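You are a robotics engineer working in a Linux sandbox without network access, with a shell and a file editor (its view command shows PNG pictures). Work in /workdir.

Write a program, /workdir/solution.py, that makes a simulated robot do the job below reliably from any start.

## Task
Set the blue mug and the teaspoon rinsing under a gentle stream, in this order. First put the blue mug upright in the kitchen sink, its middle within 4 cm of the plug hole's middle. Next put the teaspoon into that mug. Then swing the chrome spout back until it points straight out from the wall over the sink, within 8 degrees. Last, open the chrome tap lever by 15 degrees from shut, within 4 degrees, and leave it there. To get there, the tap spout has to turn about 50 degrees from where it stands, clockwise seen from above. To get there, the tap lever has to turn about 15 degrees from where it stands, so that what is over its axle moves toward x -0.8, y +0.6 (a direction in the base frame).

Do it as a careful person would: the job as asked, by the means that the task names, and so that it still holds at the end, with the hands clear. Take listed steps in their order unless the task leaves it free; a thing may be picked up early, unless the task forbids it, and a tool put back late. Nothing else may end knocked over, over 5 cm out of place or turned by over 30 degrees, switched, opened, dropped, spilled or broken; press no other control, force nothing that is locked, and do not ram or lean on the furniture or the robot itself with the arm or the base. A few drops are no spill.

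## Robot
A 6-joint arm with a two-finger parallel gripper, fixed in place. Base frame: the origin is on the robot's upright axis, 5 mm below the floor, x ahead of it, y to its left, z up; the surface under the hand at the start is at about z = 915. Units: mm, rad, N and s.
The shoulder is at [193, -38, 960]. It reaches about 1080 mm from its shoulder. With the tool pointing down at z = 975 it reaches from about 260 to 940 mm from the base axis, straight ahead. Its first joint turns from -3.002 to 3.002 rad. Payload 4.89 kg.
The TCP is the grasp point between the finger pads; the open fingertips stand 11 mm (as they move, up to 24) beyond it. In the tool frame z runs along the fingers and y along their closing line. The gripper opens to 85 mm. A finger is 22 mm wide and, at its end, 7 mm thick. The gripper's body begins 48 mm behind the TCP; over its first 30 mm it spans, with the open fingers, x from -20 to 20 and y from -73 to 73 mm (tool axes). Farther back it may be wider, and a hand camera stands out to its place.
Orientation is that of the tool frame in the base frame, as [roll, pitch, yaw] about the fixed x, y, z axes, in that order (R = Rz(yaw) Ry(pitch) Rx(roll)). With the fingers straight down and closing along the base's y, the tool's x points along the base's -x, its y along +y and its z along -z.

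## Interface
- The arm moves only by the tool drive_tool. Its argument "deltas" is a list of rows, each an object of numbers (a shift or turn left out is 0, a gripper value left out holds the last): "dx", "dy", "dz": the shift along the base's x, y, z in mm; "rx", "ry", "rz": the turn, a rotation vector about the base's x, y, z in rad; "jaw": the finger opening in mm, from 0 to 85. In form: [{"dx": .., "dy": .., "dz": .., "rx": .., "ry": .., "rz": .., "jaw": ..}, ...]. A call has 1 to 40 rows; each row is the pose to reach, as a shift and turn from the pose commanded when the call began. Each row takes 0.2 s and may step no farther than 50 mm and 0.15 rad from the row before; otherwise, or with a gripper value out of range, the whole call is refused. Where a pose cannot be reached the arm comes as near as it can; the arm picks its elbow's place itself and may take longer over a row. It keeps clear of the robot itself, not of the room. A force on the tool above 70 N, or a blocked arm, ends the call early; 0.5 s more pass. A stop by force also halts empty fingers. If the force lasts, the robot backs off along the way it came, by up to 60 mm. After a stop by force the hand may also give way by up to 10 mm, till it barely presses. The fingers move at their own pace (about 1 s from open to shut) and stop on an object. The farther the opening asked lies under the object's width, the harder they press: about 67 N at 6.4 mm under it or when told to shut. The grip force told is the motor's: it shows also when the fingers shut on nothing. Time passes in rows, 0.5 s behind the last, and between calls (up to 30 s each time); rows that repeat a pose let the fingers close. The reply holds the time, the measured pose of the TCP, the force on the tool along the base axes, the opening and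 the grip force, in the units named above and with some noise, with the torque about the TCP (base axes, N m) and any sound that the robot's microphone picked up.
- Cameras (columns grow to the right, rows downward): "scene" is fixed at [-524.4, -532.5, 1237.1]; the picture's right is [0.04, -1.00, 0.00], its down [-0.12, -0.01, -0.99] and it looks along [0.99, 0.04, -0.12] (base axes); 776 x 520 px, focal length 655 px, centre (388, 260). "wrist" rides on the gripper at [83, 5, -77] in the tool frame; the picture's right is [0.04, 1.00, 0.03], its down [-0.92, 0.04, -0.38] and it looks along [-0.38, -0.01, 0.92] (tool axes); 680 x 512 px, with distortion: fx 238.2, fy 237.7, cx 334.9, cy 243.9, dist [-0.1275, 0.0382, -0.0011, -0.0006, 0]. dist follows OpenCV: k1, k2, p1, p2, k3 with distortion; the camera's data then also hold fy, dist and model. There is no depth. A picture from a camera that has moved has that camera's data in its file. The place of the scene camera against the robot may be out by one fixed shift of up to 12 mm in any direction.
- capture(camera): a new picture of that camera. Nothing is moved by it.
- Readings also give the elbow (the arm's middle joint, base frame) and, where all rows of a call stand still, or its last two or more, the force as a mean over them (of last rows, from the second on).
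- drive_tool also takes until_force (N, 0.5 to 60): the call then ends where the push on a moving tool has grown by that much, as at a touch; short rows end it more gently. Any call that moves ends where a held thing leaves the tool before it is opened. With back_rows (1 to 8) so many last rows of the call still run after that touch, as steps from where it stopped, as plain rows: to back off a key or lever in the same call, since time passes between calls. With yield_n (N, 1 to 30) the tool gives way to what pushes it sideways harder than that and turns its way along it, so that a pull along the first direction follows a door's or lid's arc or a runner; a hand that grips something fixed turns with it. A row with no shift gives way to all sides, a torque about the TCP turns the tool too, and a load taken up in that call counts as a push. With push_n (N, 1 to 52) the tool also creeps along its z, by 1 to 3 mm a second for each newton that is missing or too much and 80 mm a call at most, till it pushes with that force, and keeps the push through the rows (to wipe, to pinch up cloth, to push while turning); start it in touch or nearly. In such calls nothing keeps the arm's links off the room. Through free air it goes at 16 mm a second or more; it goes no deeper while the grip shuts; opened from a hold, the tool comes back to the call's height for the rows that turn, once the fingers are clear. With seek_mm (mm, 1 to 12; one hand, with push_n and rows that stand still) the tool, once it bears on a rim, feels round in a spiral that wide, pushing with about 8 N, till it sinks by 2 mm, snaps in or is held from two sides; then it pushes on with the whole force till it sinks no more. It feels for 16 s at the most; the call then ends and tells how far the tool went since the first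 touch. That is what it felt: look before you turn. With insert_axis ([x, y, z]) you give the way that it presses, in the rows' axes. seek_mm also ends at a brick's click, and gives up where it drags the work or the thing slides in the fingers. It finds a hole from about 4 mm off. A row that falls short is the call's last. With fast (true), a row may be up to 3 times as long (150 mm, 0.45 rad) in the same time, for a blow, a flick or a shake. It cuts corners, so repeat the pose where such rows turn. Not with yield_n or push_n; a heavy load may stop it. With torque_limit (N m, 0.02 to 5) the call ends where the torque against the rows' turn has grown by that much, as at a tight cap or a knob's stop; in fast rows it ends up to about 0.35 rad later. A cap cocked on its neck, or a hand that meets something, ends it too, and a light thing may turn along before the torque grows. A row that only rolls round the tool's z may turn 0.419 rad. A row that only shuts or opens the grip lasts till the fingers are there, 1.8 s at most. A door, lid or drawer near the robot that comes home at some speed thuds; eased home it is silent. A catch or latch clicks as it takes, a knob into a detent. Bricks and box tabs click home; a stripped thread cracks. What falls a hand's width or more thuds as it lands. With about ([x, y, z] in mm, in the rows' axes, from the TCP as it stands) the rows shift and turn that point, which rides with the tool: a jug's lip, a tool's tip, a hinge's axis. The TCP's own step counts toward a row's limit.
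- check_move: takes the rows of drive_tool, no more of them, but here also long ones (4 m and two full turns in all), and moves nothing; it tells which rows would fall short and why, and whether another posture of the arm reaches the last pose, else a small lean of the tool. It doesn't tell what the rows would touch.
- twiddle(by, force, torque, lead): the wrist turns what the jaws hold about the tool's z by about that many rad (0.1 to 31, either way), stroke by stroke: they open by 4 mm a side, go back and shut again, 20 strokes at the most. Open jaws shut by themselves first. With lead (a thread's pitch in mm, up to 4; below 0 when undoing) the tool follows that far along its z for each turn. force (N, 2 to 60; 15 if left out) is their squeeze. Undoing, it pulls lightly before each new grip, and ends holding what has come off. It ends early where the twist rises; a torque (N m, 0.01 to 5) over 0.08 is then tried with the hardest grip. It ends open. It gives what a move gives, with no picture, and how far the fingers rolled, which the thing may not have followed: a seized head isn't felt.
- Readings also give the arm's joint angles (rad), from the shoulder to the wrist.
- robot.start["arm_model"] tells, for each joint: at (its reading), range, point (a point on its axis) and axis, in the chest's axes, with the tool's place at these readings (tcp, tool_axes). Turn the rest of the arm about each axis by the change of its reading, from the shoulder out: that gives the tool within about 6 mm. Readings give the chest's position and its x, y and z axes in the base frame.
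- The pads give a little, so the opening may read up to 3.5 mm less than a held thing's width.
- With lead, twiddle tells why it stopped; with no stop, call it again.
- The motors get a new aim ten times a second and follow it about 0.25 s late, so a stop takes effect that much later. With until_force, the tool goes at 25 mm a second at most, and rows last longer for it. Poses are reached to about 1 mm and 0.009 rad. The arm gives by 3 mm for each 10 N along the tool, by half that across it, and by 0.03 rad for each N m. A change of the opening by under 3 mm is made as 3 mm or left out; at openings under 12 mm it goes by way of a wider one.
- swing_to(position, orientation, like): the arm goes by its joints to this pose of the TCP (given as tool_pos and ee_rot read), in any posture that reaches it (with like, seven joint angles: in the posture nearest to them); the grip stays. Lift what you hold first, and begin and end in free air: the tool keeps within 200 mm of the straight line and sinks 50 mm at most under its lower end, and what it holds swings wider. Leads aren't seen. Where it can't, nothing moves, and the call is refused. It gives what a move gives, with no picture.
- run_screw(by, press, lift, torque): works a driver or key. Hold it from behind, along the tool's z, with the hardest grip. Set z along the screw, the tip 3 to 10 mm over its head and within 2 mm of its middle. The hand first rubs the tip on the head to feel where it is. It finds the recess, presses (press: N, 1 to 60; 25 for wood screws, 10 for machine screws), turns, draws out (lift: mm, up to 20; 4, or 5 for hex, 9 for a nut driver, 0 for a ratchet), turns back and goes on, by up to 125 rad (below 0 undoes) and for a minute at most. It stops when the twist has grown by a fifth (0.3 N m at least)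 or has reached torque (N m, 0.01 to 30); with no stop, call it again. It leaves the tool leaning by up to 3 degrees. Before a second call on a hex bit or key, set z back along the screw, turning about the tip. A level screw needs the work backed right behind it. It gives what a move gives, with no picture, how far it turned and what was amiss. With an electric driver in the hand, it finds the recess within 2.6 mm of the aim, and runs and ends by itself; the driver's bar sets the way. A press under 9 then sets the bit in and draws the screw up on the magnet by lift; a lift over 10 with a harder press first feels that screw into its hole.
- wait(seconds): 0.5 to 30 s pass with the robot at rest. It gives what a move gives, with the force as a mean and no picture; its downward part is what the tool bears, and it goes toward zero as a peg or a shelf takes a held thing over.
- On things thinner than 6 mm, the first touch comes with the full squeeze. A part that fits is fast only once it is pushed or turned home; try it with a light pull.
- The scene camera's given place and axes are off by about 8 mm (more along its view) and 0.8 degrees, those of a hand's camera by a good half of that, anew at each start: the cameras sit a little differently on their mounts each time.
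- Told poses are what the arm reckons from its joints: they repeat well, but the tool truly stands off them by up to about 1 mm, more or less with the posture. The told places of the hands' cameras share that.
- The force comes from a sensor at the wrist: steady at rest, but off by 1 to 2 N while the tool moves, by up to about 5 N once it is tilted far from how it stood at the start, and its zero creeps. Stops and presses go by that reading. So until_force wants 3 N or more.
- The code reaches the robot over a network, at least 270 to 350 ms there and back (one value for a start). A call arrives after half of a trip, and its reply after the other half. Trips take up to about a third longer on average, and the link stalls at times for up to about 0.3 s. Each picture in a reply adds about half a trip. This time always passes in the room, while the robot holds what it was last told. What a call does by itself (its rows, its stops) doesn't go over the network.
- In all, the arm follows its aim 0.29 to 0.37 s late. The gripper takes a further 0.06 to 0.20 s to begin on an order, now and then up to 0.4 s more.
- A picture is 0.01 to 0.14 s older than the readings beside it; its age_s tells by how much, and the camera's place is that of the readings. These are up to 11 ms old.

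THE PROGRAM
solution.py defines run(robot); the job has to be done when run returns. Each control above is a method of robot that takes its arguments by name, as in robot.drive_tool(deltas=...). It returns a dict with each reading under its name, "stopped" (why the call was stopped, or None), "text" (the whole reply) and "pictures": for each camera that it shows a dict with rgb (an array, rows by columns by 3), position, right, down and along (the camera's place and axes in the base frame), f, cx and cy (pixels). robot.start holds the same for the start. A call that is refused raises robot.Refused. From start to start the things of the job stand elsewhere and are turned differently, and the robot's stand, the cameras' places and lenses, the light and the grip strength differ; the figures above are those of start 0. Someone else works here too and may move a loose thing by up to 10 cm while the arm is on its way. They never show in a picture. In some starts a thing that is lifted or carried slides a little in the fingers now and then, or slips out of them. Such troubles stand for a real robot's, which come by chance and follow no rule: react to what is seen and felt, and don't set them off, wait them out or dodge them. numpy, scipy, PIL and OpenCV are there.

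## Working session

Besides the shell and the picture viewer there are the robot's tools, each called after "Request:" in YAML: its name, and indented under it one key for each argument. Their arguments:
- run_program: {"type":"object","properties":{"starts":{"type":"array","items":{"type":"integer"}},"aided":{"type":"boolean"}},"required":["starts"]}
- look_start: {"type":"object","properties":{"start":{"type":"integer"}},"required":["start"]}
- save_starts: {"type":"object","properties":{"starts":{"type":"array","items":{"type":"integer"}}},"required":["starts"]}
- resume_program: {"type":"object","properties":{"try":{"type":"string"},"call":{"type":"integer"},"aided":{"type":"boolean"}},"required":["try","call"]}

Start 0 reads:
time: 0.0
tool_pos: [39.9, -558.6, 1298.4]
ee_rot: [3.141, 0.0, 3.141]
force: [0.0, 0.0, 0.0]
torque: [0.0, 0.0, 0.0]
gripper_width: 85.0
finger_force: 0.0
joint angles: [-1.848, 0.206, 0.0, 0.932, 1.138, 1.571, -1.85]
elbow: [43.0, -85.0, 1375.8]
chest position: [-0.1, 0.1, 960.1]
chest axes: [[1.0, 0.0003, 0.0], [-0.0003, 1.0, 0.0], [0.0, 0.0, 1.0]]
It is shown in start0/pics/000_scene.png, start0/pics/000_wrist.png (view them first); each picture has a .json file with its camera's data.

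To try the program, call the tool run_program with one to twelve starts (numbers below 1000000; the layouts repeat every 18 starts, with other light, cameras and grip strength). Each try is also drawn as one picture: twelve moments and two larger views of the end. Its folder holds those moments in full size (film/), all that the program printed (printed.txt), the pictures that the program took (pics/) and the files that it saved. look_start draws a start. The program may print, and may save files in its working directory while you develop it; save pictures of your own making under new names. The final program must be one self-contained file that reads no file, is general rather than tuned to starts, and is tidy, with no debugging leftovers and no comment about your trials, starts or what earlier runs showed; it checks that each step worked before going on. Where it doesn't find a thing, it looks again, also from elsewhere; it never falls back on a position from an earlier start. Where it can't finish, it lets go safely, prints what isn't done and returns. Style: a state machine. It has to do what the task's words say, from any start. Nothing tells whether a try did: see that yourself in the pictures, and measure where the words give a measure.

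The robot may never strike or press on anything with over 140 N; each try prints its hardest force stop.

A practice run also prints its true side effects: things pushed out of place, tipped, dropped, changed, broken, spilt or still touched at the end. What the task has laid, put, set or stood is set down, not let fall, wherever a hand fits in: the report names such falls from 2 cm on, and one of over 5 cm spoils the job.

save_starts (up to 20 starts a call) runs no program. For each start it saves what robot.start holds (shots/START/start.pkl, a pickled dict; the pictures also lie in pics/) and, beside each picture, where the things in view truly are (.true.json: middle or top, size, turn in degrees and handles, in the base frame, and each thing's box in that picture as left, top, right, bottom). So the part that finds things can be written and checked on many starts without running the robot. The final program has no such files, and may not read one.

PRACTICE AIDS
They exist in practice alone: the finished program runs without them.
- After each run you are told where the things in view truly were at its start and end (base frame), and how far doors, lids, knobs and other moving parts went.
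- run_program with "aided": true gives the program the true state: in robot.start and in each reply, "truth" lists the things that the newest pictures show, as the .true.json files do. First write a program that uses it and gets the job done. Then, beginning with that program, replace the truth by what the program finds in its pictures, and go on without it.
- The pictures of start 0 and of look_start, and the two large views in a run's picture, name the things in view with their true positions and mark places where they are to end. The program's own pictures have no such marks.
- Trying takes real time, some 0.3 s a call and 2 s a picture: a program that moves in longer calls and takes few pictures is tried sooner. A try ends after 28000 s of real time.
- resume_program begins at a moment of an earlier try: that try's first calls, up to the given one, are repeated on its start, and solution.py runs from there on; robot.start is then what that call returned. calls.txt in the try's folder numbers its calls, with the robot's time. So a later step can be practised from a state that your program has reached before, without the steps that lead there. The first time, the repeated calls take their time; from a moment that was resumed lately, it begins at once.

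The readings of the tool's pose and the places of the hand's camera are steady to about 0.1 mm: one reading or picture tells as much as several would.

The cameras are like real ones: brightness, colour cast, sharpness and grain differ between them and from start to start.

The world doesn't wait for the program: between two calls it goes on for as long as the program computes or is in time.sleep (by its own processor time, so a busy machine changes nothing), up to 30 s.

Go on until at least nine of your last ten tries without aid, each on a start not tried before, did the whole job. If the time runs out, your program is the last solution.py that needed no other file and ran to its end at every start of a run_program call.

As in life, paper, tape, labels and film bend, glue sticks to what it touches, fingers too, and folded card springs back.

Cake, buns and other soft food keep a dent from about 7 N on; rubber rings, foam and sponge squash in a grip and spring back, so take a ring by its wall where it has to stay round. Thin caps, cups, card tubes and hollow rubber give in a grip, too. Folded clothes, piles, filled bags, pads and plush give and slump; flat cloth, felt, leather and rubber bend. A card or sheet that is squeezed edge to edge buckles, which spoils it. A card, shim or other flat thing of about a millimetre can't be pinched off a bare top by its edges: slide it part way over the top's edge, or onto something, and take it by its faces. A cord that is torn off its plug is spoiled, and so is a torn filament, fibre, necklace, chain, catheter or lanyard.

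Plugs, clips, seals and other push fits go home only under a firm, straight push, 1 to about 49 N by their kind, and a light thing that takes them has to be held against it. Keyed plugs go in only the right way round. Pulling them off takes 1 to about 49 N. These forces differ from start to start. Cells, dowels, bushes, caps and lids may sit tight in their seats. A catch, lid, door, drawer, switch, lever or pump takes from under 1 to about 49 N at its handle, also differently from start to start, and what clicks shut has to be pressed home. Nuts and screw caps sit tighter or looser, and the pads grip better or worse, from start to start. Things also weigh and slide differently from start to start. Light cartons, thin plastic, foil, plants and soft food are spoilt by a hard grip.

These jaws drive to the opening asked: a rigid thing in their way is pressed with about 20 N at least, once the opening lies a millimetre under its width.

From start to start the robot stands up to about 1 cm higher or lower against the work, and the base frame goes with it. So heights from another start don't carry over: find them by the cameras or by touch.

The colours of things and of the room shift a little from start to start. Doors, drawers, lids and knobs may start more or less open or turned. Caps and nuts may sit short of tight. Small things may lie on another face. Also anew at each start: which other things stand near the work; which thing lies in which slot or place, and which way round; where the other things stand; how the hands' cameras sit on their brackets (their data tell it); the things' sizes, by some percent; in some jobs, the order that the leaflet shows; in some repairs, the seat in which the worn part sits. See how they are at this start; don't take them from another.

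```bash
cd /workdir; ls -laR . | head -50; cat start0/pics/*.json; nproc; python3 -c "import cv2, scipy, numpy; print(cv2.__version__, scipy.__version__, numpy.__version__)"; pip list 2>/dev/null
```

```text
.:
total 16
drwxr-xr-x  4 agent agent 4096 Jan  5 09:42 .
drwxr-xr-x 22 root  root  4096 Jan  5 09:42 ..
drwxr-xr-x  2 agent agent 4096 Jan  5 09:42 pics
drwxr-xr-x  3 agent agent 4096 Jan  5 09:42 start0

./pics:
total 8
drwxr-xr-x 2 agent agent 4096 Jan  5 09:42 .
drwxr-xr-x 4 agent agent 4096 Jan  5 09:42 ..

./start0:
total 12
drwxr-xr-x 3 agent agent 4096 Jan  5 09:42 .
drwxr-xr-x 4 agent agent 4096 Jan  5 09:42 ..
drwxr-xr-x 2 agent agent 4096 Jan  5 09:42 pics

./start0/pics:
total 1108
drwxr-xr-x 2 agent agent   4096 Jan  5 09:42 .
drwxr-xr-x 3 agent agent   4096 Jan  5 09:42 ..
-rw-r--r-- 1 agent agent    198 Jan  1  1970 000_scene.json
-rw-r--r-- 1 agent agent 579704 Jan  1  1970 000_scene.png
-rw-r--r-- 1 agent agent    276 Jan  1  1970 000_wrist.json
-rw-r--r-- 1 agent agent 534386 Jan  1  1970 000_wrist.png
{"position": [-524.4, -532.5, 1237.1], "right": [0.0431, -0.9991, 0.0], "down": [-0.1232, -0.0053, -0.9924], "along": [0.9914, 0.0428, -0.1233], "f": 654.8, "cx": 388.0, "cy": 260.0, "age_s": 0.076}{"position": [-42.7, -553.7, 1376.4], "right": [-0.036, 0.999, -0.0257], "down": [0.9224, 0.043, 0.3838], "along": [0.3845, -0.0099, -0.9231], "f": 238.2, "cx": 334.9, "cy": 243.9, "fy": 237.7, "dist": [-0.1275, 0.0382, -0.0011, -0.0006, 0], "model": "radial", "age_s": 0.037}2
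4.12.0 1.16.1 2.3.5
```

View /workdir/start0/pics/000_scene.png

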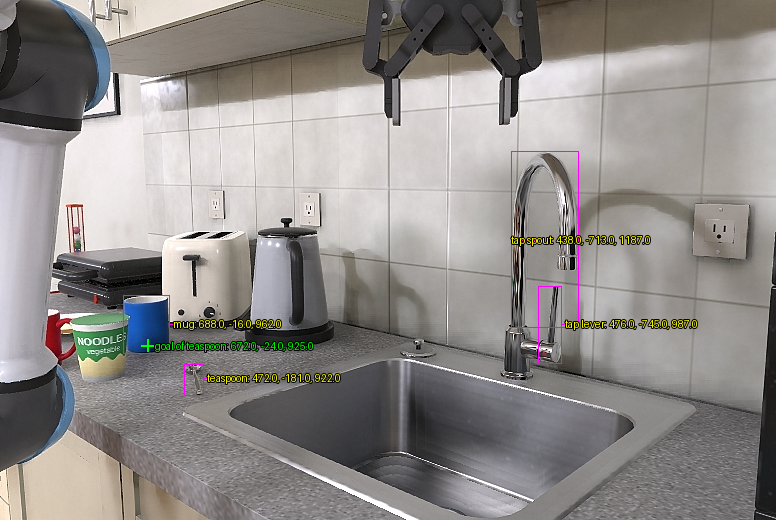

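View /workdir/start0/pics/000_wrist.png

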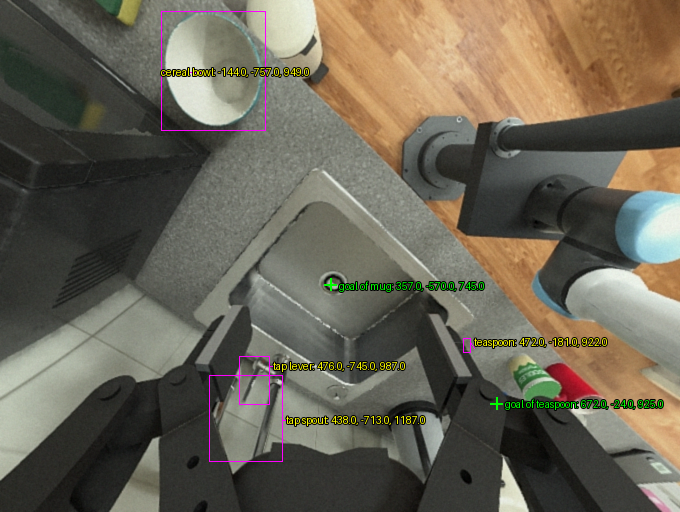

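Request:
save_starts:
  starts: [0,1,2,3,4,5,6,7,8,9,10,11,12,13,14,15,16,17]

```text
shots/0: start.pkl, pics/000_scene.true.json, pics/000_wrist.true.json
shots/1: start.pkl, pics/000_scene.true.json, pics/000_wrist.true.json
shots/2: start.pkl, pics/000_scene.true.json, pics/000_wrist.true.json
shots/3: start.pkl, pics/000_scene.true.json, pics/000_wrist.true.json
shots/4: start.pkl, pics/000_scene.true.json, pics/000_wrist.true.json
shots/5: start.pkl, pics/000_scene.true.json, pics/000_wrist.true.json
shots/6: start.pkl, pics/000_scene.true.json, pics/000_wrist.true.json
shots/7: start.pkl, pics/000_scene.true.json, pics/000_wrist.true.json
shots/8: start.pkl, pics/000_scene.true.json, pics/000_wrist.true.json
shots/9: start.pkl, pics/000_scene.true.json, pics/000_wrist.true.json
shots/10: start.pkl, pics/000_scene.true.json, pics/000_wrist.true.json
shots/11: start.pkl, pics/000_scene.true.json, pics/000_wrist.true.json
shots/12: start.pkl, pics/000_scene.true.json, pics/000_wrist.true.json
shots/13: start.pkl, pics/000_scene.true.json, pics/000_wrist.true.json
shots/14: start.pkl, pics/000_scene.true.json, pics/000_wrist.true.json
shots/15: start.pkl, pics/000_scene.true.json, pics/000_wrist.true.json
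shots/16: start.pkl, pics/000_scene.true.json, pics/000_wrist.true.json
shots/17: start.pkl, pics/000_scene.true.json, pics/000_wrist.true.json
```

```bash
cd /workdir; ls -R shots/0; cat shots/0/pics/*.true.json; python3 -c "
import pickle
d=pickle.load(open('shots/0/start.pkl','rb'))
for k,v in d.items():
    if k=='pictures':
        for c,p in v.items():
            print(c,{a:(b if a!='rgb' else b.shape) for a,b in p.items()})
    else: print(k,repr(v))
"
```

```text
shots/0:
pics
start.pkl

shots/0/pics:
000_scene.json
000_scene.png
000_scene.true.json
000_wrist.json
000_wrist.png
000_wrist.true.json
{"time_s": 0.0, "things": [{"name": "mug", "centre": [688.0, -16.0, 962.0], "size": [116.0, 78.0, 95.0], "yaw": 26.0, "tilt": 0, "foot_top_z": [915.0, 1010.0], "handles": [[736.0, 8.0, 970.0]], "box": [123, 295, 169, 353]}, {"name": "sink bowl inside", "top": [336.0, -547.0, 745.0], "size": [436.0, 346.0], "yaw": -131.0}, {"name": "teaspoon", "centre": [472.0, -181.0, 922.0], "size": [140.0, 29.0, 14.0], "yaw": 24.0, "tilt": 0, "foot_top_z": [915.0, 929.0], "handles": [[454.0, -189.0, 922.0]], "box": [184, 364, 203, 395]}, {"name": "tap spout", "centre": [438.0, -713.0, 1187.0], "handles": [[327.0, -731.0, 1150.0]], "moves": "turns", "axis": [0.0, 0.0, 1.0], "pivot": [515.0, -700.0, 1007.0], "now": 50.0, "shut_open": [0.0, 60.0], "box": [511, 151, 578, 327]}, {"name": "tap lever", "centre": [476.0, -745.0, 987.0], "handles": [[473.0, -749.0, 1052.0]], "moves": "turns", "axis": [-0.65, -0.76, 0.0], "pivot": [485.0, -735.0, 968.0], "now": 0.0, "shut_open": [0.0, 40.0], "box": [538, 286, 561, 363]}, {"name": "cereal bowl", "centre": [-144.0, -757.0, 949.0], "size": [150.0, 148.0, 68.0], "yaw": -157.0, "tilt": 0, "foot_top_z": [915.0, 983.0]}]}{"time_s": 0.0, "things": [{"name":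 "mug", "centre": [688.0, -16.0, 962.0], "size": [116.0, 78.0, 95.0], "yaw": 26.0, "tilt": 0, "foot_top_z": [915.0, 1010.0], "handles": [[736.0, 8.0, 970.0]]}, {"name": "sink bowl inside", "top": [336.0, -547.0, 745.0], "size": [436.0, 346.0], "yaw": -131.0}, {"name": "teaspoon", "centre": [472.0, -181.0, 922.0], "size": [140.0, 29.0, 14.0], "yaw": 24.0, "tilt": 0, "foot_top_z": [915.0, 929.0], "handles": [[454.0, -189.0, 922.0]], "box": [463, 338, 470, 352]}, {"name": "tap spout", "centre": [438.0, -713.0, 1187.0], "handles": [[327.0, -731.0, 1150.0]], "moves": "turns", "axis": [0.0, 0.0, 1.0], "pivot": [515.0, -700.0, 1007.0], "now": 50.0, "shut_open": [0.0, 60.0], "box": [209, 375, 282, 461]}, {"name": "tap lever", "centre": [476.0, -745.0, 987.0], "handles": [[473.0, -749.0, 1052.0]], "moves": "turns", "axis": [-0.65, -0.76, 0.0], "pivot": [485.0, -735.0, 968.0], "now": 0.0, "shut_open": [0.0, 40.0], "box": [239, 356, 269, 404]}, {"name": "cereal bowl", "centre": [-144.0, -757.0, 949.0], "size": [150.0, 148.0, 68.0], "yaw": -157.0, "tilt": 0, "foot_top_z": [915.0, 983.0], "box": [161, 11, 265, 130]}]}stopped None
text 'time: 0.0\ntool_pos: [39.9, -558.6, 1298.4]\nee_rot: [3.141, 0.0, 3.141]\nforce: [0.0, 0.0, 0.0]\ntorque: [0.0, 0.0, 0.0]\ngripper_width: 85.0\nfinger_force: 0.0\njoint angles: [-1.848, 0.206, 0.0, 0.932, 1.138, 1.571, -1.85]\nelbow: [43.0, -85.0, 1375.8]\nchest position: [-0.1, 0.1, 960.1]\nchest axes: [[1.0, 0.0003, 0.0], [-0.0003, 1.0, 0.0], [0.0, 0.0, 1.0]]'
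time 0.0
tool_pos [39.9, -558.6, 1298.4]
ee_rot [3.141, 0.0, 3.141]
force [0.0, 0.0, 0.0]
torque [0.0, 0.0, 0.0]
gripper_width 85.0
finger_force 0.0
joint angles [-1.848, 0.206, 0.0, 0.932, 1.138, 1.571, -1.85]
elbow [43.0, -85.0, 1375.8]
chest position [-0.1, 0.1, 960.1]
chest axes [[1.0, 0.0003, 0.0], [-0.0003, 1.0, 0.0], [0.0, 0.0, 1.0]]
scene {'position': array([-524.4, -532.5, 1237.1]), 'right': array([ 0.0431, -0.9991,  0.    ]), 'down': array([-0.1232, -0.0053, -0.9924]), 'along': array([ 0.9914,  0.0428, -0.1233]), 'f': 654.8, 'cx': 388.0, 'cy': 260.0, 'age_s': 0.076, 'rgb': (520, 776, 3)}
wrist {'position': array([ -42.7, -553.7, 1376.4]), 'right': array([-0.036 ,  0.999 , -0.0257]), 'down': array([0.9224, 0.043 , 0.3838]), 'along': array([ 0.3845, -0.0099, -0.9231]), 'f': 238.2, 'cx': 334.9, 'cy': 243.9, 'fy': 237.7, 'dist': array([-0.1275,  0.0382, -0.0011, -0.0006,  0.    ]), 'model': 'radial', 'age_s': 0.037, 'rgb': (512, 680, 3)}
arm_model {'at': [-1.849, 0.20595, 0.0, 0.93218, 1.1383, 1.57132, -1.84918], 'range': [[-2.96706, 2.96706], [-1.65806, 1.95477], [0.0, 0.0], [0.03491, 2.86234], [-1.15192, 4.76475], [-2.96706, 2.96706], [-3.05433, 3.05433]], 'point': [[60.0, 0.0, 0.0], [192.7, -37.9, 0.0], [192.7, -37.9, 0.0], [42.9, -85.5, 416.0], [-54.8, -427.7, 580.4], [67.3, -462.6, 580.4], [39.8, -558.7, 480.4]], 'axis': [[0.0, 0.0, 1.0], [0.9616, -0.2746, 0.0], [0.0, 0.0, 0.0], [0.9616, -0.2746, 0.0], [-0.9616, 0.2746, 0.0], [0.2746, 0.9616, -0.0002], [-0.0005, -0.0001, -1.0]], 'slides': [False, False, False, False, False, False, False], 'tcp': [39.7, -558.8, 338.3], 'tool_axes': [[-1.0, -0.0002, 0.0005], [-0.0002, 1.0, -0.0001], [-0.0005, -0.0001, -1.0]]}
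```

```bash
cd /workdir; mkdir -p v; python3 -c "
import cv2,numpy as np
for cam in ['scene','wrist']:
  for g in range(3):
    ims=[cv2.imread(f'shots/{i}/pics/000_{cam}.png') for i in range(g*6,g*6+6)]
    for i,im in enumerate(ims): cv2.putText(im,str(g*6+i),(10,30),0,1,(0,0,255),2)
    cv2.imwrite(f'v/{cam}{g}.png',np.vstack([np.hstack(ims[0:2]),np.hstack(ims[2:4]),np.hstack(ims[4:6])]))
"
```

```text
(no output)
```

View /workdir/v/scene0.png

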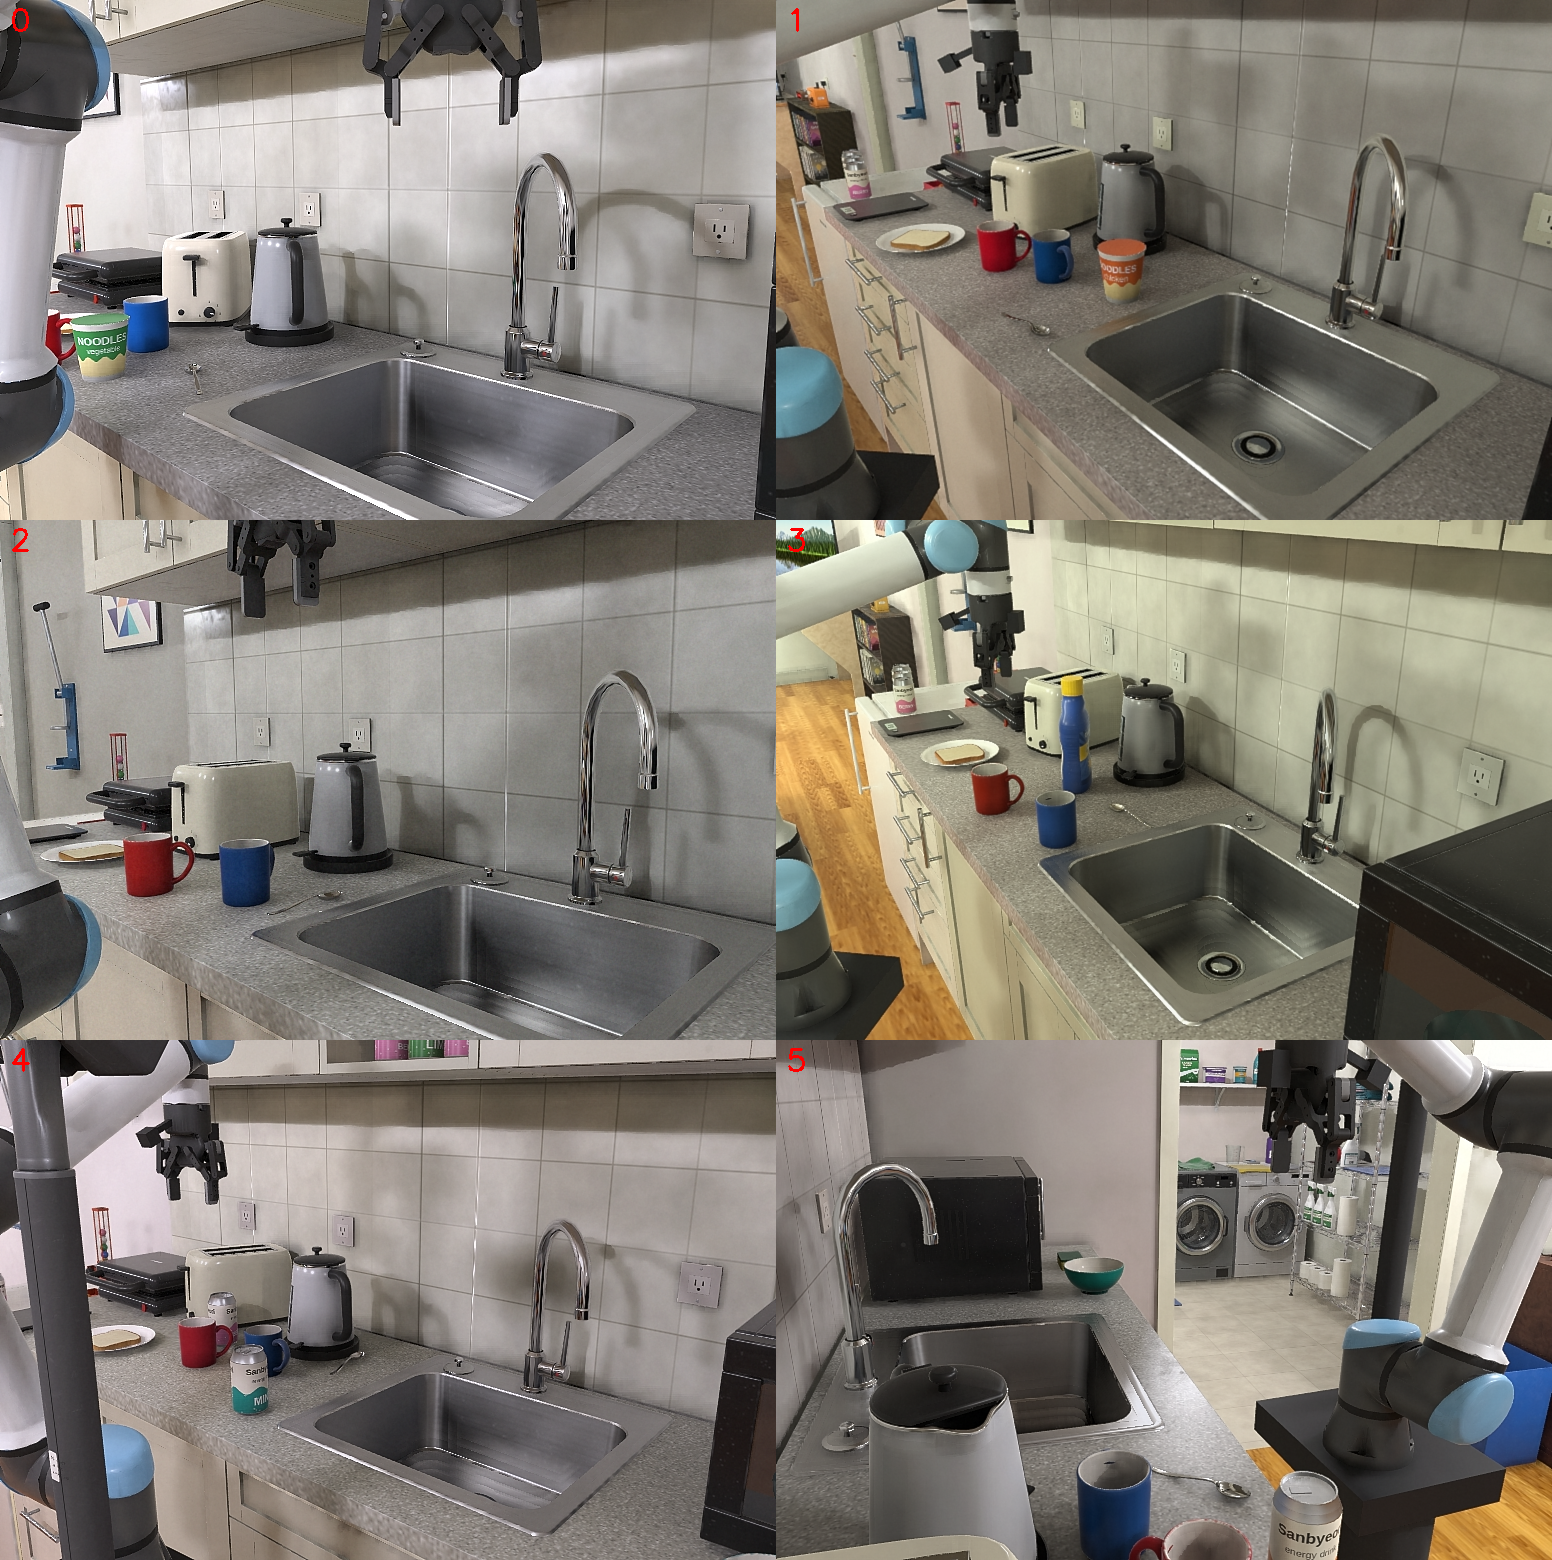

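View /workdir/v/scene1.png

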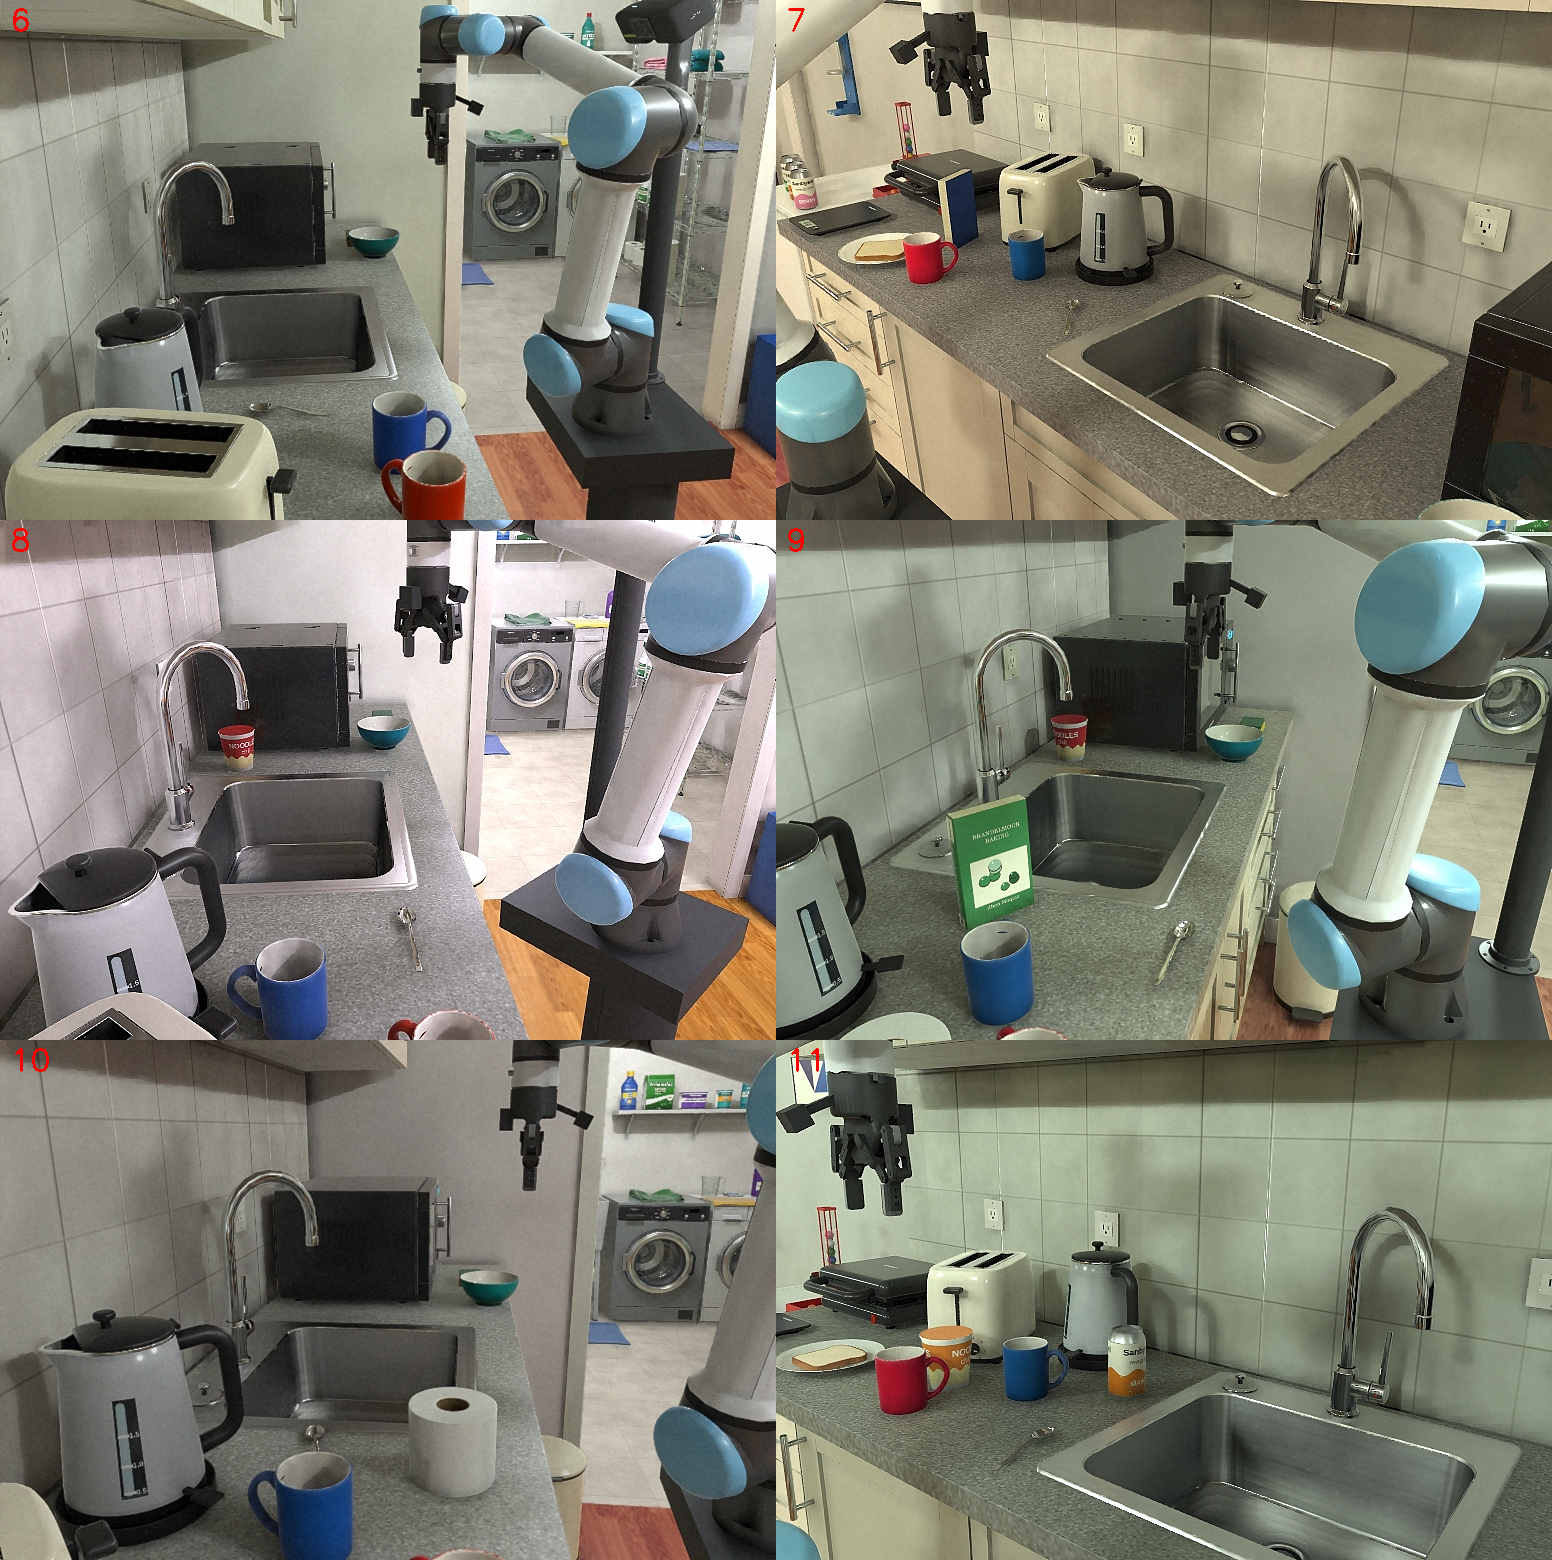

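View /workdir/v/scene2.png

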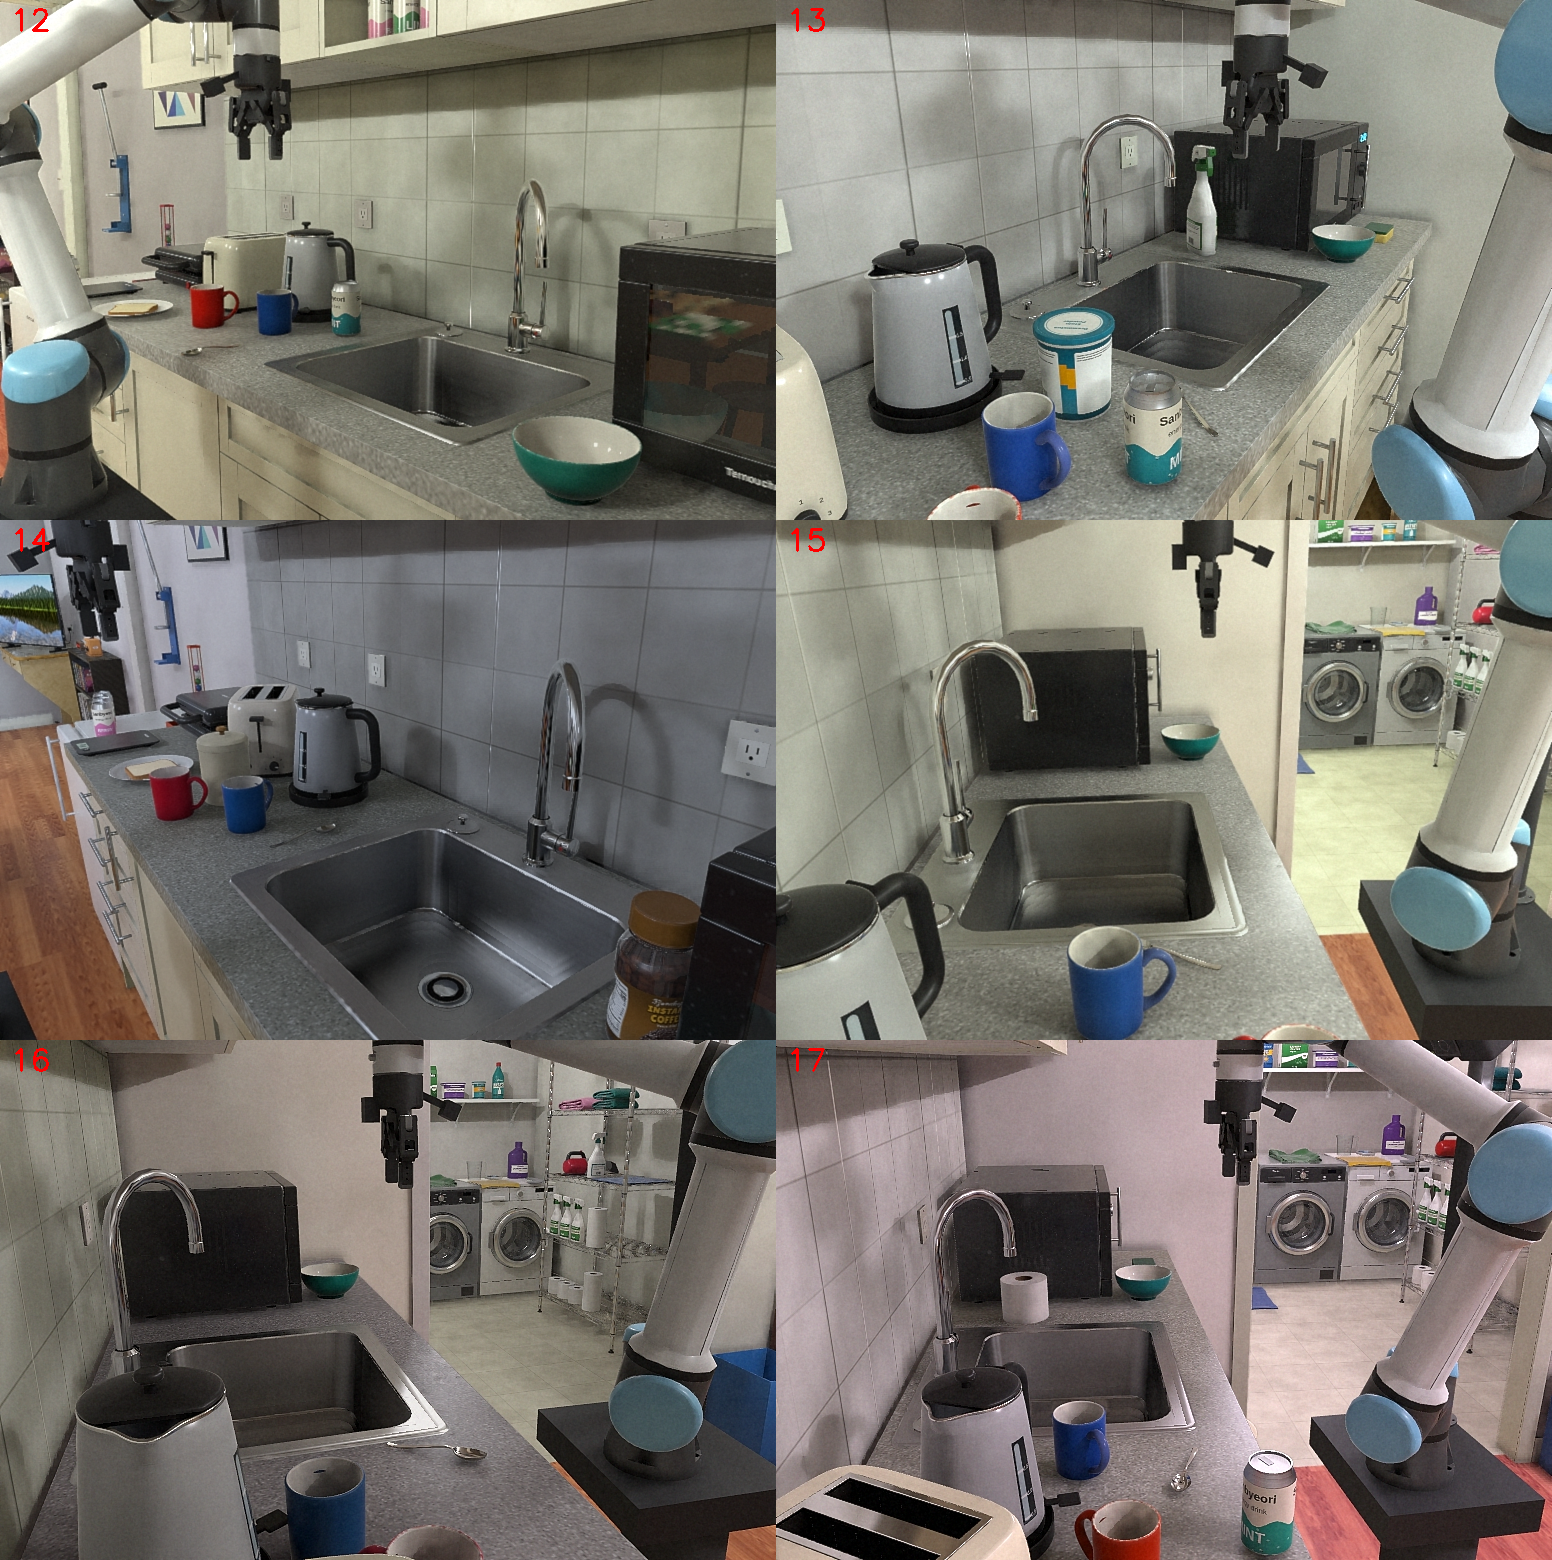

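```bash
cd /workdir; python3 -c "
import json,pickle,numpy as np
for i in range(18):
    t={}
    for c in ['scene','wrist']:
        for x in json.load(open(f'shots/{i}/pics/000_{c}.true.json'))['things']: t[x['name']]=x
    d=pickle.load(open(f'shots/{i}/start.pkl','rb'))
    print(i,'tool',d['tool_pos'],d['ee_rot'],'chest',d['chest position'],'cam',d['scene']['position'] if 'scene' in d else d['pictures']['scene']['position'])
    for n,x in t.items():
        print('   ',n,*[f'{k}={v}' for k,v in x.items() if k not in('name','box','moves','shut_open','tilt')])
" | sed 's/\.0\b//g'
```

```text
0 tool [39.9, -558.6, 1298.4] [3.141, 0, 3.141] chest [-0.1, 0.1, 960.1] cam [-524.4 -532.5 1237.1]
    mug centre=[688, -16, 962] size=[116, 78, 95] yaw=26 foot_top_z=[915, 1010] handles=[[736, 8, 970]]
    sink bowl inside top=[336, -547, 745] size=[436, 346] yaw=-131
    teaspoon centre=[472, -181, 922] size=[140, 29, 14] yaw=24 foot_top_z=[915, 929] handles=[[454, -189, 922]]
    tap spout centre=[438, -713, 1187] handles=[[327, -731, 1150]] axis=[0, 0, 1] pivot=[515, -700, 1007] now=50
    tap lever centre=[476, -745, 987] handles=[[473, -749, 1052]] axis=[-0.65, -0.76, 0] pivot=[485, -735, 968] now=0
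    cereal bowl centre=[-144, -757, 949] size=[150, 148, 68] yaw=-157 foot_top_z=[915, 983]
1 tool [218.3, 420.7, 1255.7] [3.14, -0.004, -3.142] chest [-0, -0, 960] cam [ 577.6 -600.8 1436.8]
    mug centre=[131, 614, 958] size=[116, 78, 95] yaw=5 foot_top_z=[910, 1005] handles=[[184, 619, 966]]
    sink bowl inside top=[649, 245, 740] size=[436, 346] yaw=-45
    teaspoon centre=[248, 349, 917] size=[140, 29, 14] yaw=-38 foot_top_z=[910, 924] handles=[[232, 361, 917]]
    tap spout centre=[823, 333, 1183] handles=[[832, 221, 1146]] axis=[0, 0, 1] pivot=[816, 411, 1003] now=50
    tap lever centre=[858, 368, 982] handles=[[862, 365, 1048]] axis=[0.7, -0.71, 0] pivot=[848, 378, 963] now=0
    noodle cup centre=[406, 486, 963] size=[93, 93, 106] yaw=77 foot_top_z=[910, 1016]
    kettle lid centre=[384, 775, 1125] handles=[[373, 787, 1149]] axis=[0.76, 0.65, 0] pivot=[422, 731, 1125] now=-0
    kettle switch centre=[345, 673, 948] handles=[[343, 668, 952]] axis=[0.94, -0.33, 0] pivot=[357, 709, 948] now=0
2 tool [351.2, -165, 1325.6] [3.141, 0, 3.142] chest [-0.1, 0, 960.1] cam [  32.4 -704.8 1226.2]
    mug centre=[541, 266, 964] size=[116, 78, 95] yaw=26 foot_top_z=[917, 1012] handles=[[590, 289, 972]]
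    sink bowl inside top=[698, -131, 747] size=[436, 346] yaw=-84
    teaspoon centre=[584, 171, 924] size=[140, 29, 14] yaw=1 foot_top_z=[917, 931] handles=[[564, 171, 923]]
    tap spout centre=[889, -170, 1189] handles=[[827, -263, 1152]] axis=[0, 0, 1] pivot=[932, -105, 1009] now=50
    tap lever centre=[939, -164, 989] handles=[[939, -169, 1054]] axis=[0.11, -0.99, 0] pivot=[937, -151, 969] now=0
3 tool [301.7, 365.7, 1255.2] [3.14, -0.001, 3.141] chest [-0, 0, 960.1] cam [ 782.4 -866.4 1571.2]
    mug centre=[217, 528, 957] size=[116, 78, 95] yaw=0 foot_top_z=[910, 1005] handles=[[271, 528, 965]]
    sink bowl inside top=[708, 243, 740] size=[436, 346] yaw=-50
    teaspoon centre=[513, 527, 917] size=[140, 29, 14] yaw=143 foot_top_z=[910, 924] handles=[[529, 515, 917]]
    tap spout centre=[888, 315, 1182] handles=[[888, 203, 1145]] axis=[0, 0, 1] pivot=[889, 393, 1002] now=50
    tap lever centre=[927, 347, 982] handles=[[930, 343, 1047]] axis=[0.64, -0.77, 0] pivot=[918, 358, 962] now=0
    lid centre=[353, 682, 1158] size=[50, 50, 36] yaw=95 foot_top_z=[1140, 1176]
    fabric softener centre=[353, 682, 1041] size=[112, 66, 263] yaw=95 foot_top_z=[910, 1173]
4 tool [362.1, 139.2, 1322.1] [3.142, -0.002, 3.14] chest [0.1, -0.1, 959.8] cam [-460.  -808.1 1456.9]
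    mug centre=[585, 184, 967] size=[116, 78, 95] yaw=-96 foot_top_z=[919, 1014] handles=[[580, 131, 975]]
    sink bowl inside top=[588, -286, 749] size=[436, 346] yaw=-96
    teaspoon centre=[722, 84, 926] size=[140, 29, 14] yaw=7 foot_top_z=[919, 933] handles=[[703, 82, 926]]
    tap spout centre=[765, -366, 1191] handles=[[684, -443, 1155]] axis=[0, 0, 1] pivot=[822, -312, 1012] now=50
    tap lever centre=[815, -372, 991] handles=[[815, -377, 1057]] axis=[-0.11, -0.99, 0] pivot=[817, -358, 972] now=0
    energy drink can centre=[423, 86, 980] size=[66, 64, 122] yaw=101 foot_top_z=[919, 1041]
5 tool [346.8, 174.8, 1303] [3.141, 0, -3.142] chest [0, 0, 959.9] cam [ 733.8  791.6 1376.3]
    mug centre=[574, 208, 949] size=[116, 78, 95] yaw=-96 foot_top_z=[901, 996] handles=[[568, 154, 957]]
    sink bowl inside top=[640, -277, 731] size=[436, 346] yaw=-94
    teaspoon centre=[445, 153, 908] size=[140, 29, 14] yaw=131 foot_top_z=[901, 915] handles=[[457, 138, 908]]
    tap spout centre=[820, -349, 1173] handles=[[742, -430, 1137]] axis=[0, 0, 1] pivot=[874, -293, 994] now=50
    tap lever centre=[870, -352, 973] handles=[[870, -358, 1039]] axis=[-0.07, -1, 0] pivot=[871, -339, 954] now=0
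    energy drink can centre=[419, 353, 962] size=[66, 64, 122] yaw=-105 foot_top_z=[901, 1023]
    kettle lid centre=[744, 232, 1116] handles=[[738, 248, 1139]] axis=[0.94, 0.33, 0] pivot=[762, 177, 1116] now=-0
6 tool [365.2, -286.1, 1274.8] [3.142, 0, -3.14] chest [-0, 0, 960.2] cam [ 637.3 1181.4 1491. ]
    mug centre=[495, 277, 954] size=[116, 78, 95] yaw=169 foot_top_z=[906, 1001] handles=[[443, 287, 962]]
    sink bowl inside top=[703, -262, 736] size=[436, 346] yaw=-90
    teaspoon centre=[677, 110, 914] size=[140, 29, 14] yaw=-12 foot_top_z=[906, 921] handles=[[658, 114, 913]]
    tap spout centre=[888, -321, 1179] handles=[[817, -407, 1142]] axis=[0, 0, 1] pivot=[938, -261, 999] now=50
    tap lever centre=[939, -320, 978] handles=[[939, -326, 1044]] axis=[0, -1, 0] pivot=[938, -307, 959] now=0
7 tool [378.9, 80, 1341.9] [-3.14, -0.002, -3.141] chest [-0.1, 0, 959.9] cam [-243.9 -937.1 1568.2]
    mug centre=[653, 325, 951] size=[116, 78, 95] yaw=76 foot_top_z=[904, 999] handles=[[666, 377, 959]]
    sink bowl inside top=[661, -271, 734] size=[436, 346] yaw=-92
    teaspoon centre=[570, 73, 911] size=[140, 29, 14] yaw=43 foot_top_z=[904, 918] handles=[[556, 59, 911]]
    tap spout centre=[843, -337, 1176] handles=[[768, -420, 1139]] axis=[0, 0, 1] pivot=[896, -280, 996] now=50
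    tap lever centre=[893, -339, 976] handles=[[893, -345, 1041]] axis=[-0.04, -1, 0] pivot=[894, -326, 956] now=0
8 tool [197, -395.9, 1251.4] [-3.14, 0.003, 3.14] chest [0, 0, 960] cam [ 964.1  348.1 1441.8]
    mug centre=[702, -135, 954] size=[116, 78, 95] yaw=-40 foot_top_z=[906, 1001] handles=[[743, -169, 962]]
    sink bowl inside top=[381, -581, 736] size=[436, 346] yaw=-128
    teaspoon centre=[477, -143, 913] size=[140, 29, 14] yaw=-125 foot_top_z=[906, 921] handles=[[488, -127, 913]]
    tap spout centre=[489, -743, 1179] handles=[[379, -765, 1142]] axis=[0, 0, 1] pivot=[565, -727, 999] now=50
    tap lever centre=[528, -774, 978] handles=[[525, -778, 1044]] axis=[-0.62, -0.78, 0] pivot=[537, -763, 959] now=0
9 tool [451.6, -182.8, 1249.1] [3.14, 0.002, -3.142] chest [0.1, -0.2, 960.1] cam [ 146.4  818.2 1436.2]
    mug centre=[546, 307, 951] size=[116, 78, 95] yaw=-65 foot_top_z=[903, 998] handles=[[568, 258, 959]]
    sink bowl inside top=[677, -190, 733] size=[436, 346] yaw=-84
    teaspoon centre=[378, 154, 910] size=[140, 29, 14] yaw=-90 foot_top_z=[903, 918] handles=[[378, 173, 910]]
    tap spout centre=[867, -232, 1176] handles=[[804, -324, 1139]] axis=[0, 0, 1] pivot=[911, -167, 996] now=50
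    tap lever centre=[917, -227, 975] handles=[[918, -232, 1041]] axis=[0.1, -1, 0] pivot=[916, -213, 956] now=0
10 tool [417.8, -224.3, 1260.6] [3.142, 0, 3.142] chest [0.1, 0.1, 960.2] cam [ 423.1  874.9 1337.3]
    mug centre=[641, 333, 963] size=[116, 78, 95] yaw=-3 foot_top_z=[915, 1010] handles=[[694, 330, 971]]
    sink bowl inside top=[721, -198, 745] size=[436, 346] yaw=-85
    teaspoon centre=[689, 135, 923] size=[140, 29, 14] yaw=-69 foot_top_z=[915, 930] handles=[[682, 153, 922]]
    tap spout centre=[910, -241, 1188] handles=[[846, -333, 1151]] axis=[0, 0, 1] pivot=[955, -177, 1008] now=50
    tap lever centre=[960, -236, 987] handles=[[961, -242, 1053]] axis=[0.09, -1, 0] pivot=[959, -223, 968] now=0
11 tool [316.6, 224.8, 1282.4] [3.14, 0, -3.142] chest [-0.1, -0, 959.9] cam [-106.5 -597.3 1370.4]
    mug centre=[459, 414, 964] size=[116, 78, 95] yaw=-37 foot_top_z=[916, 1011] handles=[[502, 381, 972]]
    sink bowl inside top=[682, -158, 746] size=[436, 346] yaw=-87
    teaspoon centre=[471, 146, 923] size=[140, 29, 14] yaw=13 foot_top_z=[916, 930] handles=[[453, 142, 923]]
    tap spout centre=[870, -209, 1188] handles=[[802, -298, 1152]] axis=[0, 0, 1] pivot=[917, -147, 1009] now=50
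    tap lever centre=[920, -206, 988] handles=[[920, -212, 1054]] axis=[0.05, -1, 0] pivot=[919, -193, 969] now=0
12 tool [372.8, -108.2, 1321.1] [3.141, 0, -3.14] chest [0.1, -0.1, 960.2] cam [ -274.4 -1091.8  1303.8]
    mug centre=[658, 256, 962] size=[116, 78, 95] yaw=10 foot_top_z=[915, 1010] handles=[[711, 266, 970]]
    sink bowl inside top=[679, -223, 745] size=[436, 346] yaw=-92
    teaspoon centre=[447, 201, 922] size=[140, 29, 14] yaw=-177 foot_top_z=[915, 929] handles=[[466, 202, 921]]
    tap spout centre=[862, -290, 1187] handles=[[787, -373, 1150]] axis=[0, 0, 1] pivot=[914, -232, 1007] now=50
    tap lever centre=[912, -291, 987] handles=[[912, -297, 1052]] axis=[-0.03, -1, 0] pivot=[913, -278, 967] now=0
13 tool [470.7, -60.7, 1249] [3.141, 0, 3.14] chest [0.1, -0.1, 960] cam [  18.4  744.9 1372.3]
    mug centre=[506, 360, 951] size=[116, 78, 95] yaw=180 foot_top_z=[904, 999] handles=[[452, 360, 959]]
    sink bowl inside top=[701, -193, 734] size=[436, 346] yaw=-84
    teaspoon centre=[458, 122, 911] size=[140, 29, 14] yaw=-24 foot_top_z=[904, 918] handles=[[440, 130, 910]]
    tap spout centre=[891, -233, 1176] handles=[[828, -326, 1139]] axis=[0, 0, 1] pivot=[935, -169, 996] now=50
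    tap lever centre=[941, -228, 975] handles=[[941, -234, 1041]] axis=[0.1, -0.99, 0] pivot=[939, -215, 956] now=0
    lid centre=[594, 203, 1028] size=[112, 112, 10] yaw=32 foot_top_z=[1023, 1033]
    stain powder tub centre=[594, 203, 966] size=[104, 104, 125] yaw=32 foot_top_z=[904, 1029]
    energy drink can centre=[416, 256, 965] size=[66, 64, 122] yaw=28 foot_top_z=[904, 1026]
14 tool [377.5, 89, 1312.1] [3.14, 0.002, 3.14] chest [-0, -0, 960] cam [  92.2 -864.8 1393.4]
    mug centre=[537, 276, 960] size=[116, 78, 95] yaw=-46 foot_top_z=[913, 1008] handles=[[574, 237, 968]]
    sink bowl inside top=[666, -324, 743] size=[436, 346] yaw=-96
    teaspoon centre=[656, 6, 920] size=[140, 29, 14] yaw=-8 foot_top_z=[913, 927] handles=[[637, 9, 919]]
    tap spout centre=[843, -404, 1185] handles=[[762, -482, 1148]] axis=[0, 0, 1] pivot=[899, -351, 1005] now=50
    tap lever centre=[893, -410, 984] handles=[[892, -415, 1050]] axis=[-0.11, -0.99, 0] pivot=[894, -396, 965] now=0
    lid centre=[654, 303, 1056] size=[112, 112, 44] yaw=157 foot_top_z=[1034, 1077] handles=[[654, 303, 1073]]
15 tool [453.6, -137.4, 1280.9] [-3.141, 0, -3.14] chest [-0, 0, 960.2] cam [ 485.9  834.2 1380.7]
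    mug centre=[555, 278, 948] size=[116, 78, 95] yaw=-170 foot_top_z=[900, 995] handles=[[503, 269, 956]]
    sink bowl inside top=[651, -130, 730] size=[436, 346] yaw=-85
    teaspoon centre=[511, 169, 908] size=[140, 29, 14] yaw=-18 foot_top_z=[900, 915] handles=[[493, 175, 907]]
    tap spout centre=[840, -172, 1173] handles=[[776, -264, 1136]] axis=[0, 0, 1] pivot=[885, -108, 993] now=50
    tap lever centre=[890, -167, 972] handles=[[890, -173, 1038]] axis=[0.09, -1, 0] pivot=[889, -154, 953] now=0
16 tool [457.9, -124.4, 1260.5] [-3.141, 0.001, 3.142] chest [-0, 0.2, 960] cam [ 684.2  860.6 1352.2]
    mug centre=[631, 273, 962] size=[116, 78, 95] yaw=-87 foot_top_z=[914, 1009] handles=[[634, 220, 970]]
    sink bowl inside top=[662, -203, 744] size=[436, 346] yaw=-87
    teaspoon centre=[463, 106, 921] size=[140, 29, 14] yaw=147 foot_top_z=[914, 928] handles=[[480, 95, 921]]
    tap spout centre=[850, -251, 1187] handles=[[783, -341, 1150]] axis=[0, 0, 1] pivot=[897, -189, 1007] now=50
    tap lever centre=[900, -248, 986] handles=[[900, -254, 1052]] axis=[0.06, -1, 0] pivot=[899, -235, 967] now=0
17 tool [367.6, -124, 1317.5] [-3.14, -0.002, -3.141] chest [-0, -0, 960] cam [ 698.9 1037.8 1490.3]
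    mug centre=[644, 86, 949] size=[116, 78, 95] yaw=117 foot_top_z=[902, 997] handles=[[619, 133, 957]]
    sink bowl inside top=[656, -299, 732] size=[436, 346] yaw=-93
    teaspoon centre=[492, 105, 909] size=[140, 29, 14] yaw=67 foot_top_z=[902, 916] handles=[[485, 88, 909]]
    tap spout centre=[837, -369, 1174] handles=[[760, -451, 1137]] axis=[0, 0, 1] pivot=[891, -312, 994] now=50
    tap lever centre=[887, -372, 974] handles=[[887, -377, 1039]] axis=[-0.06, -1, 0] pivot=[888, -358, 954] now=0
```

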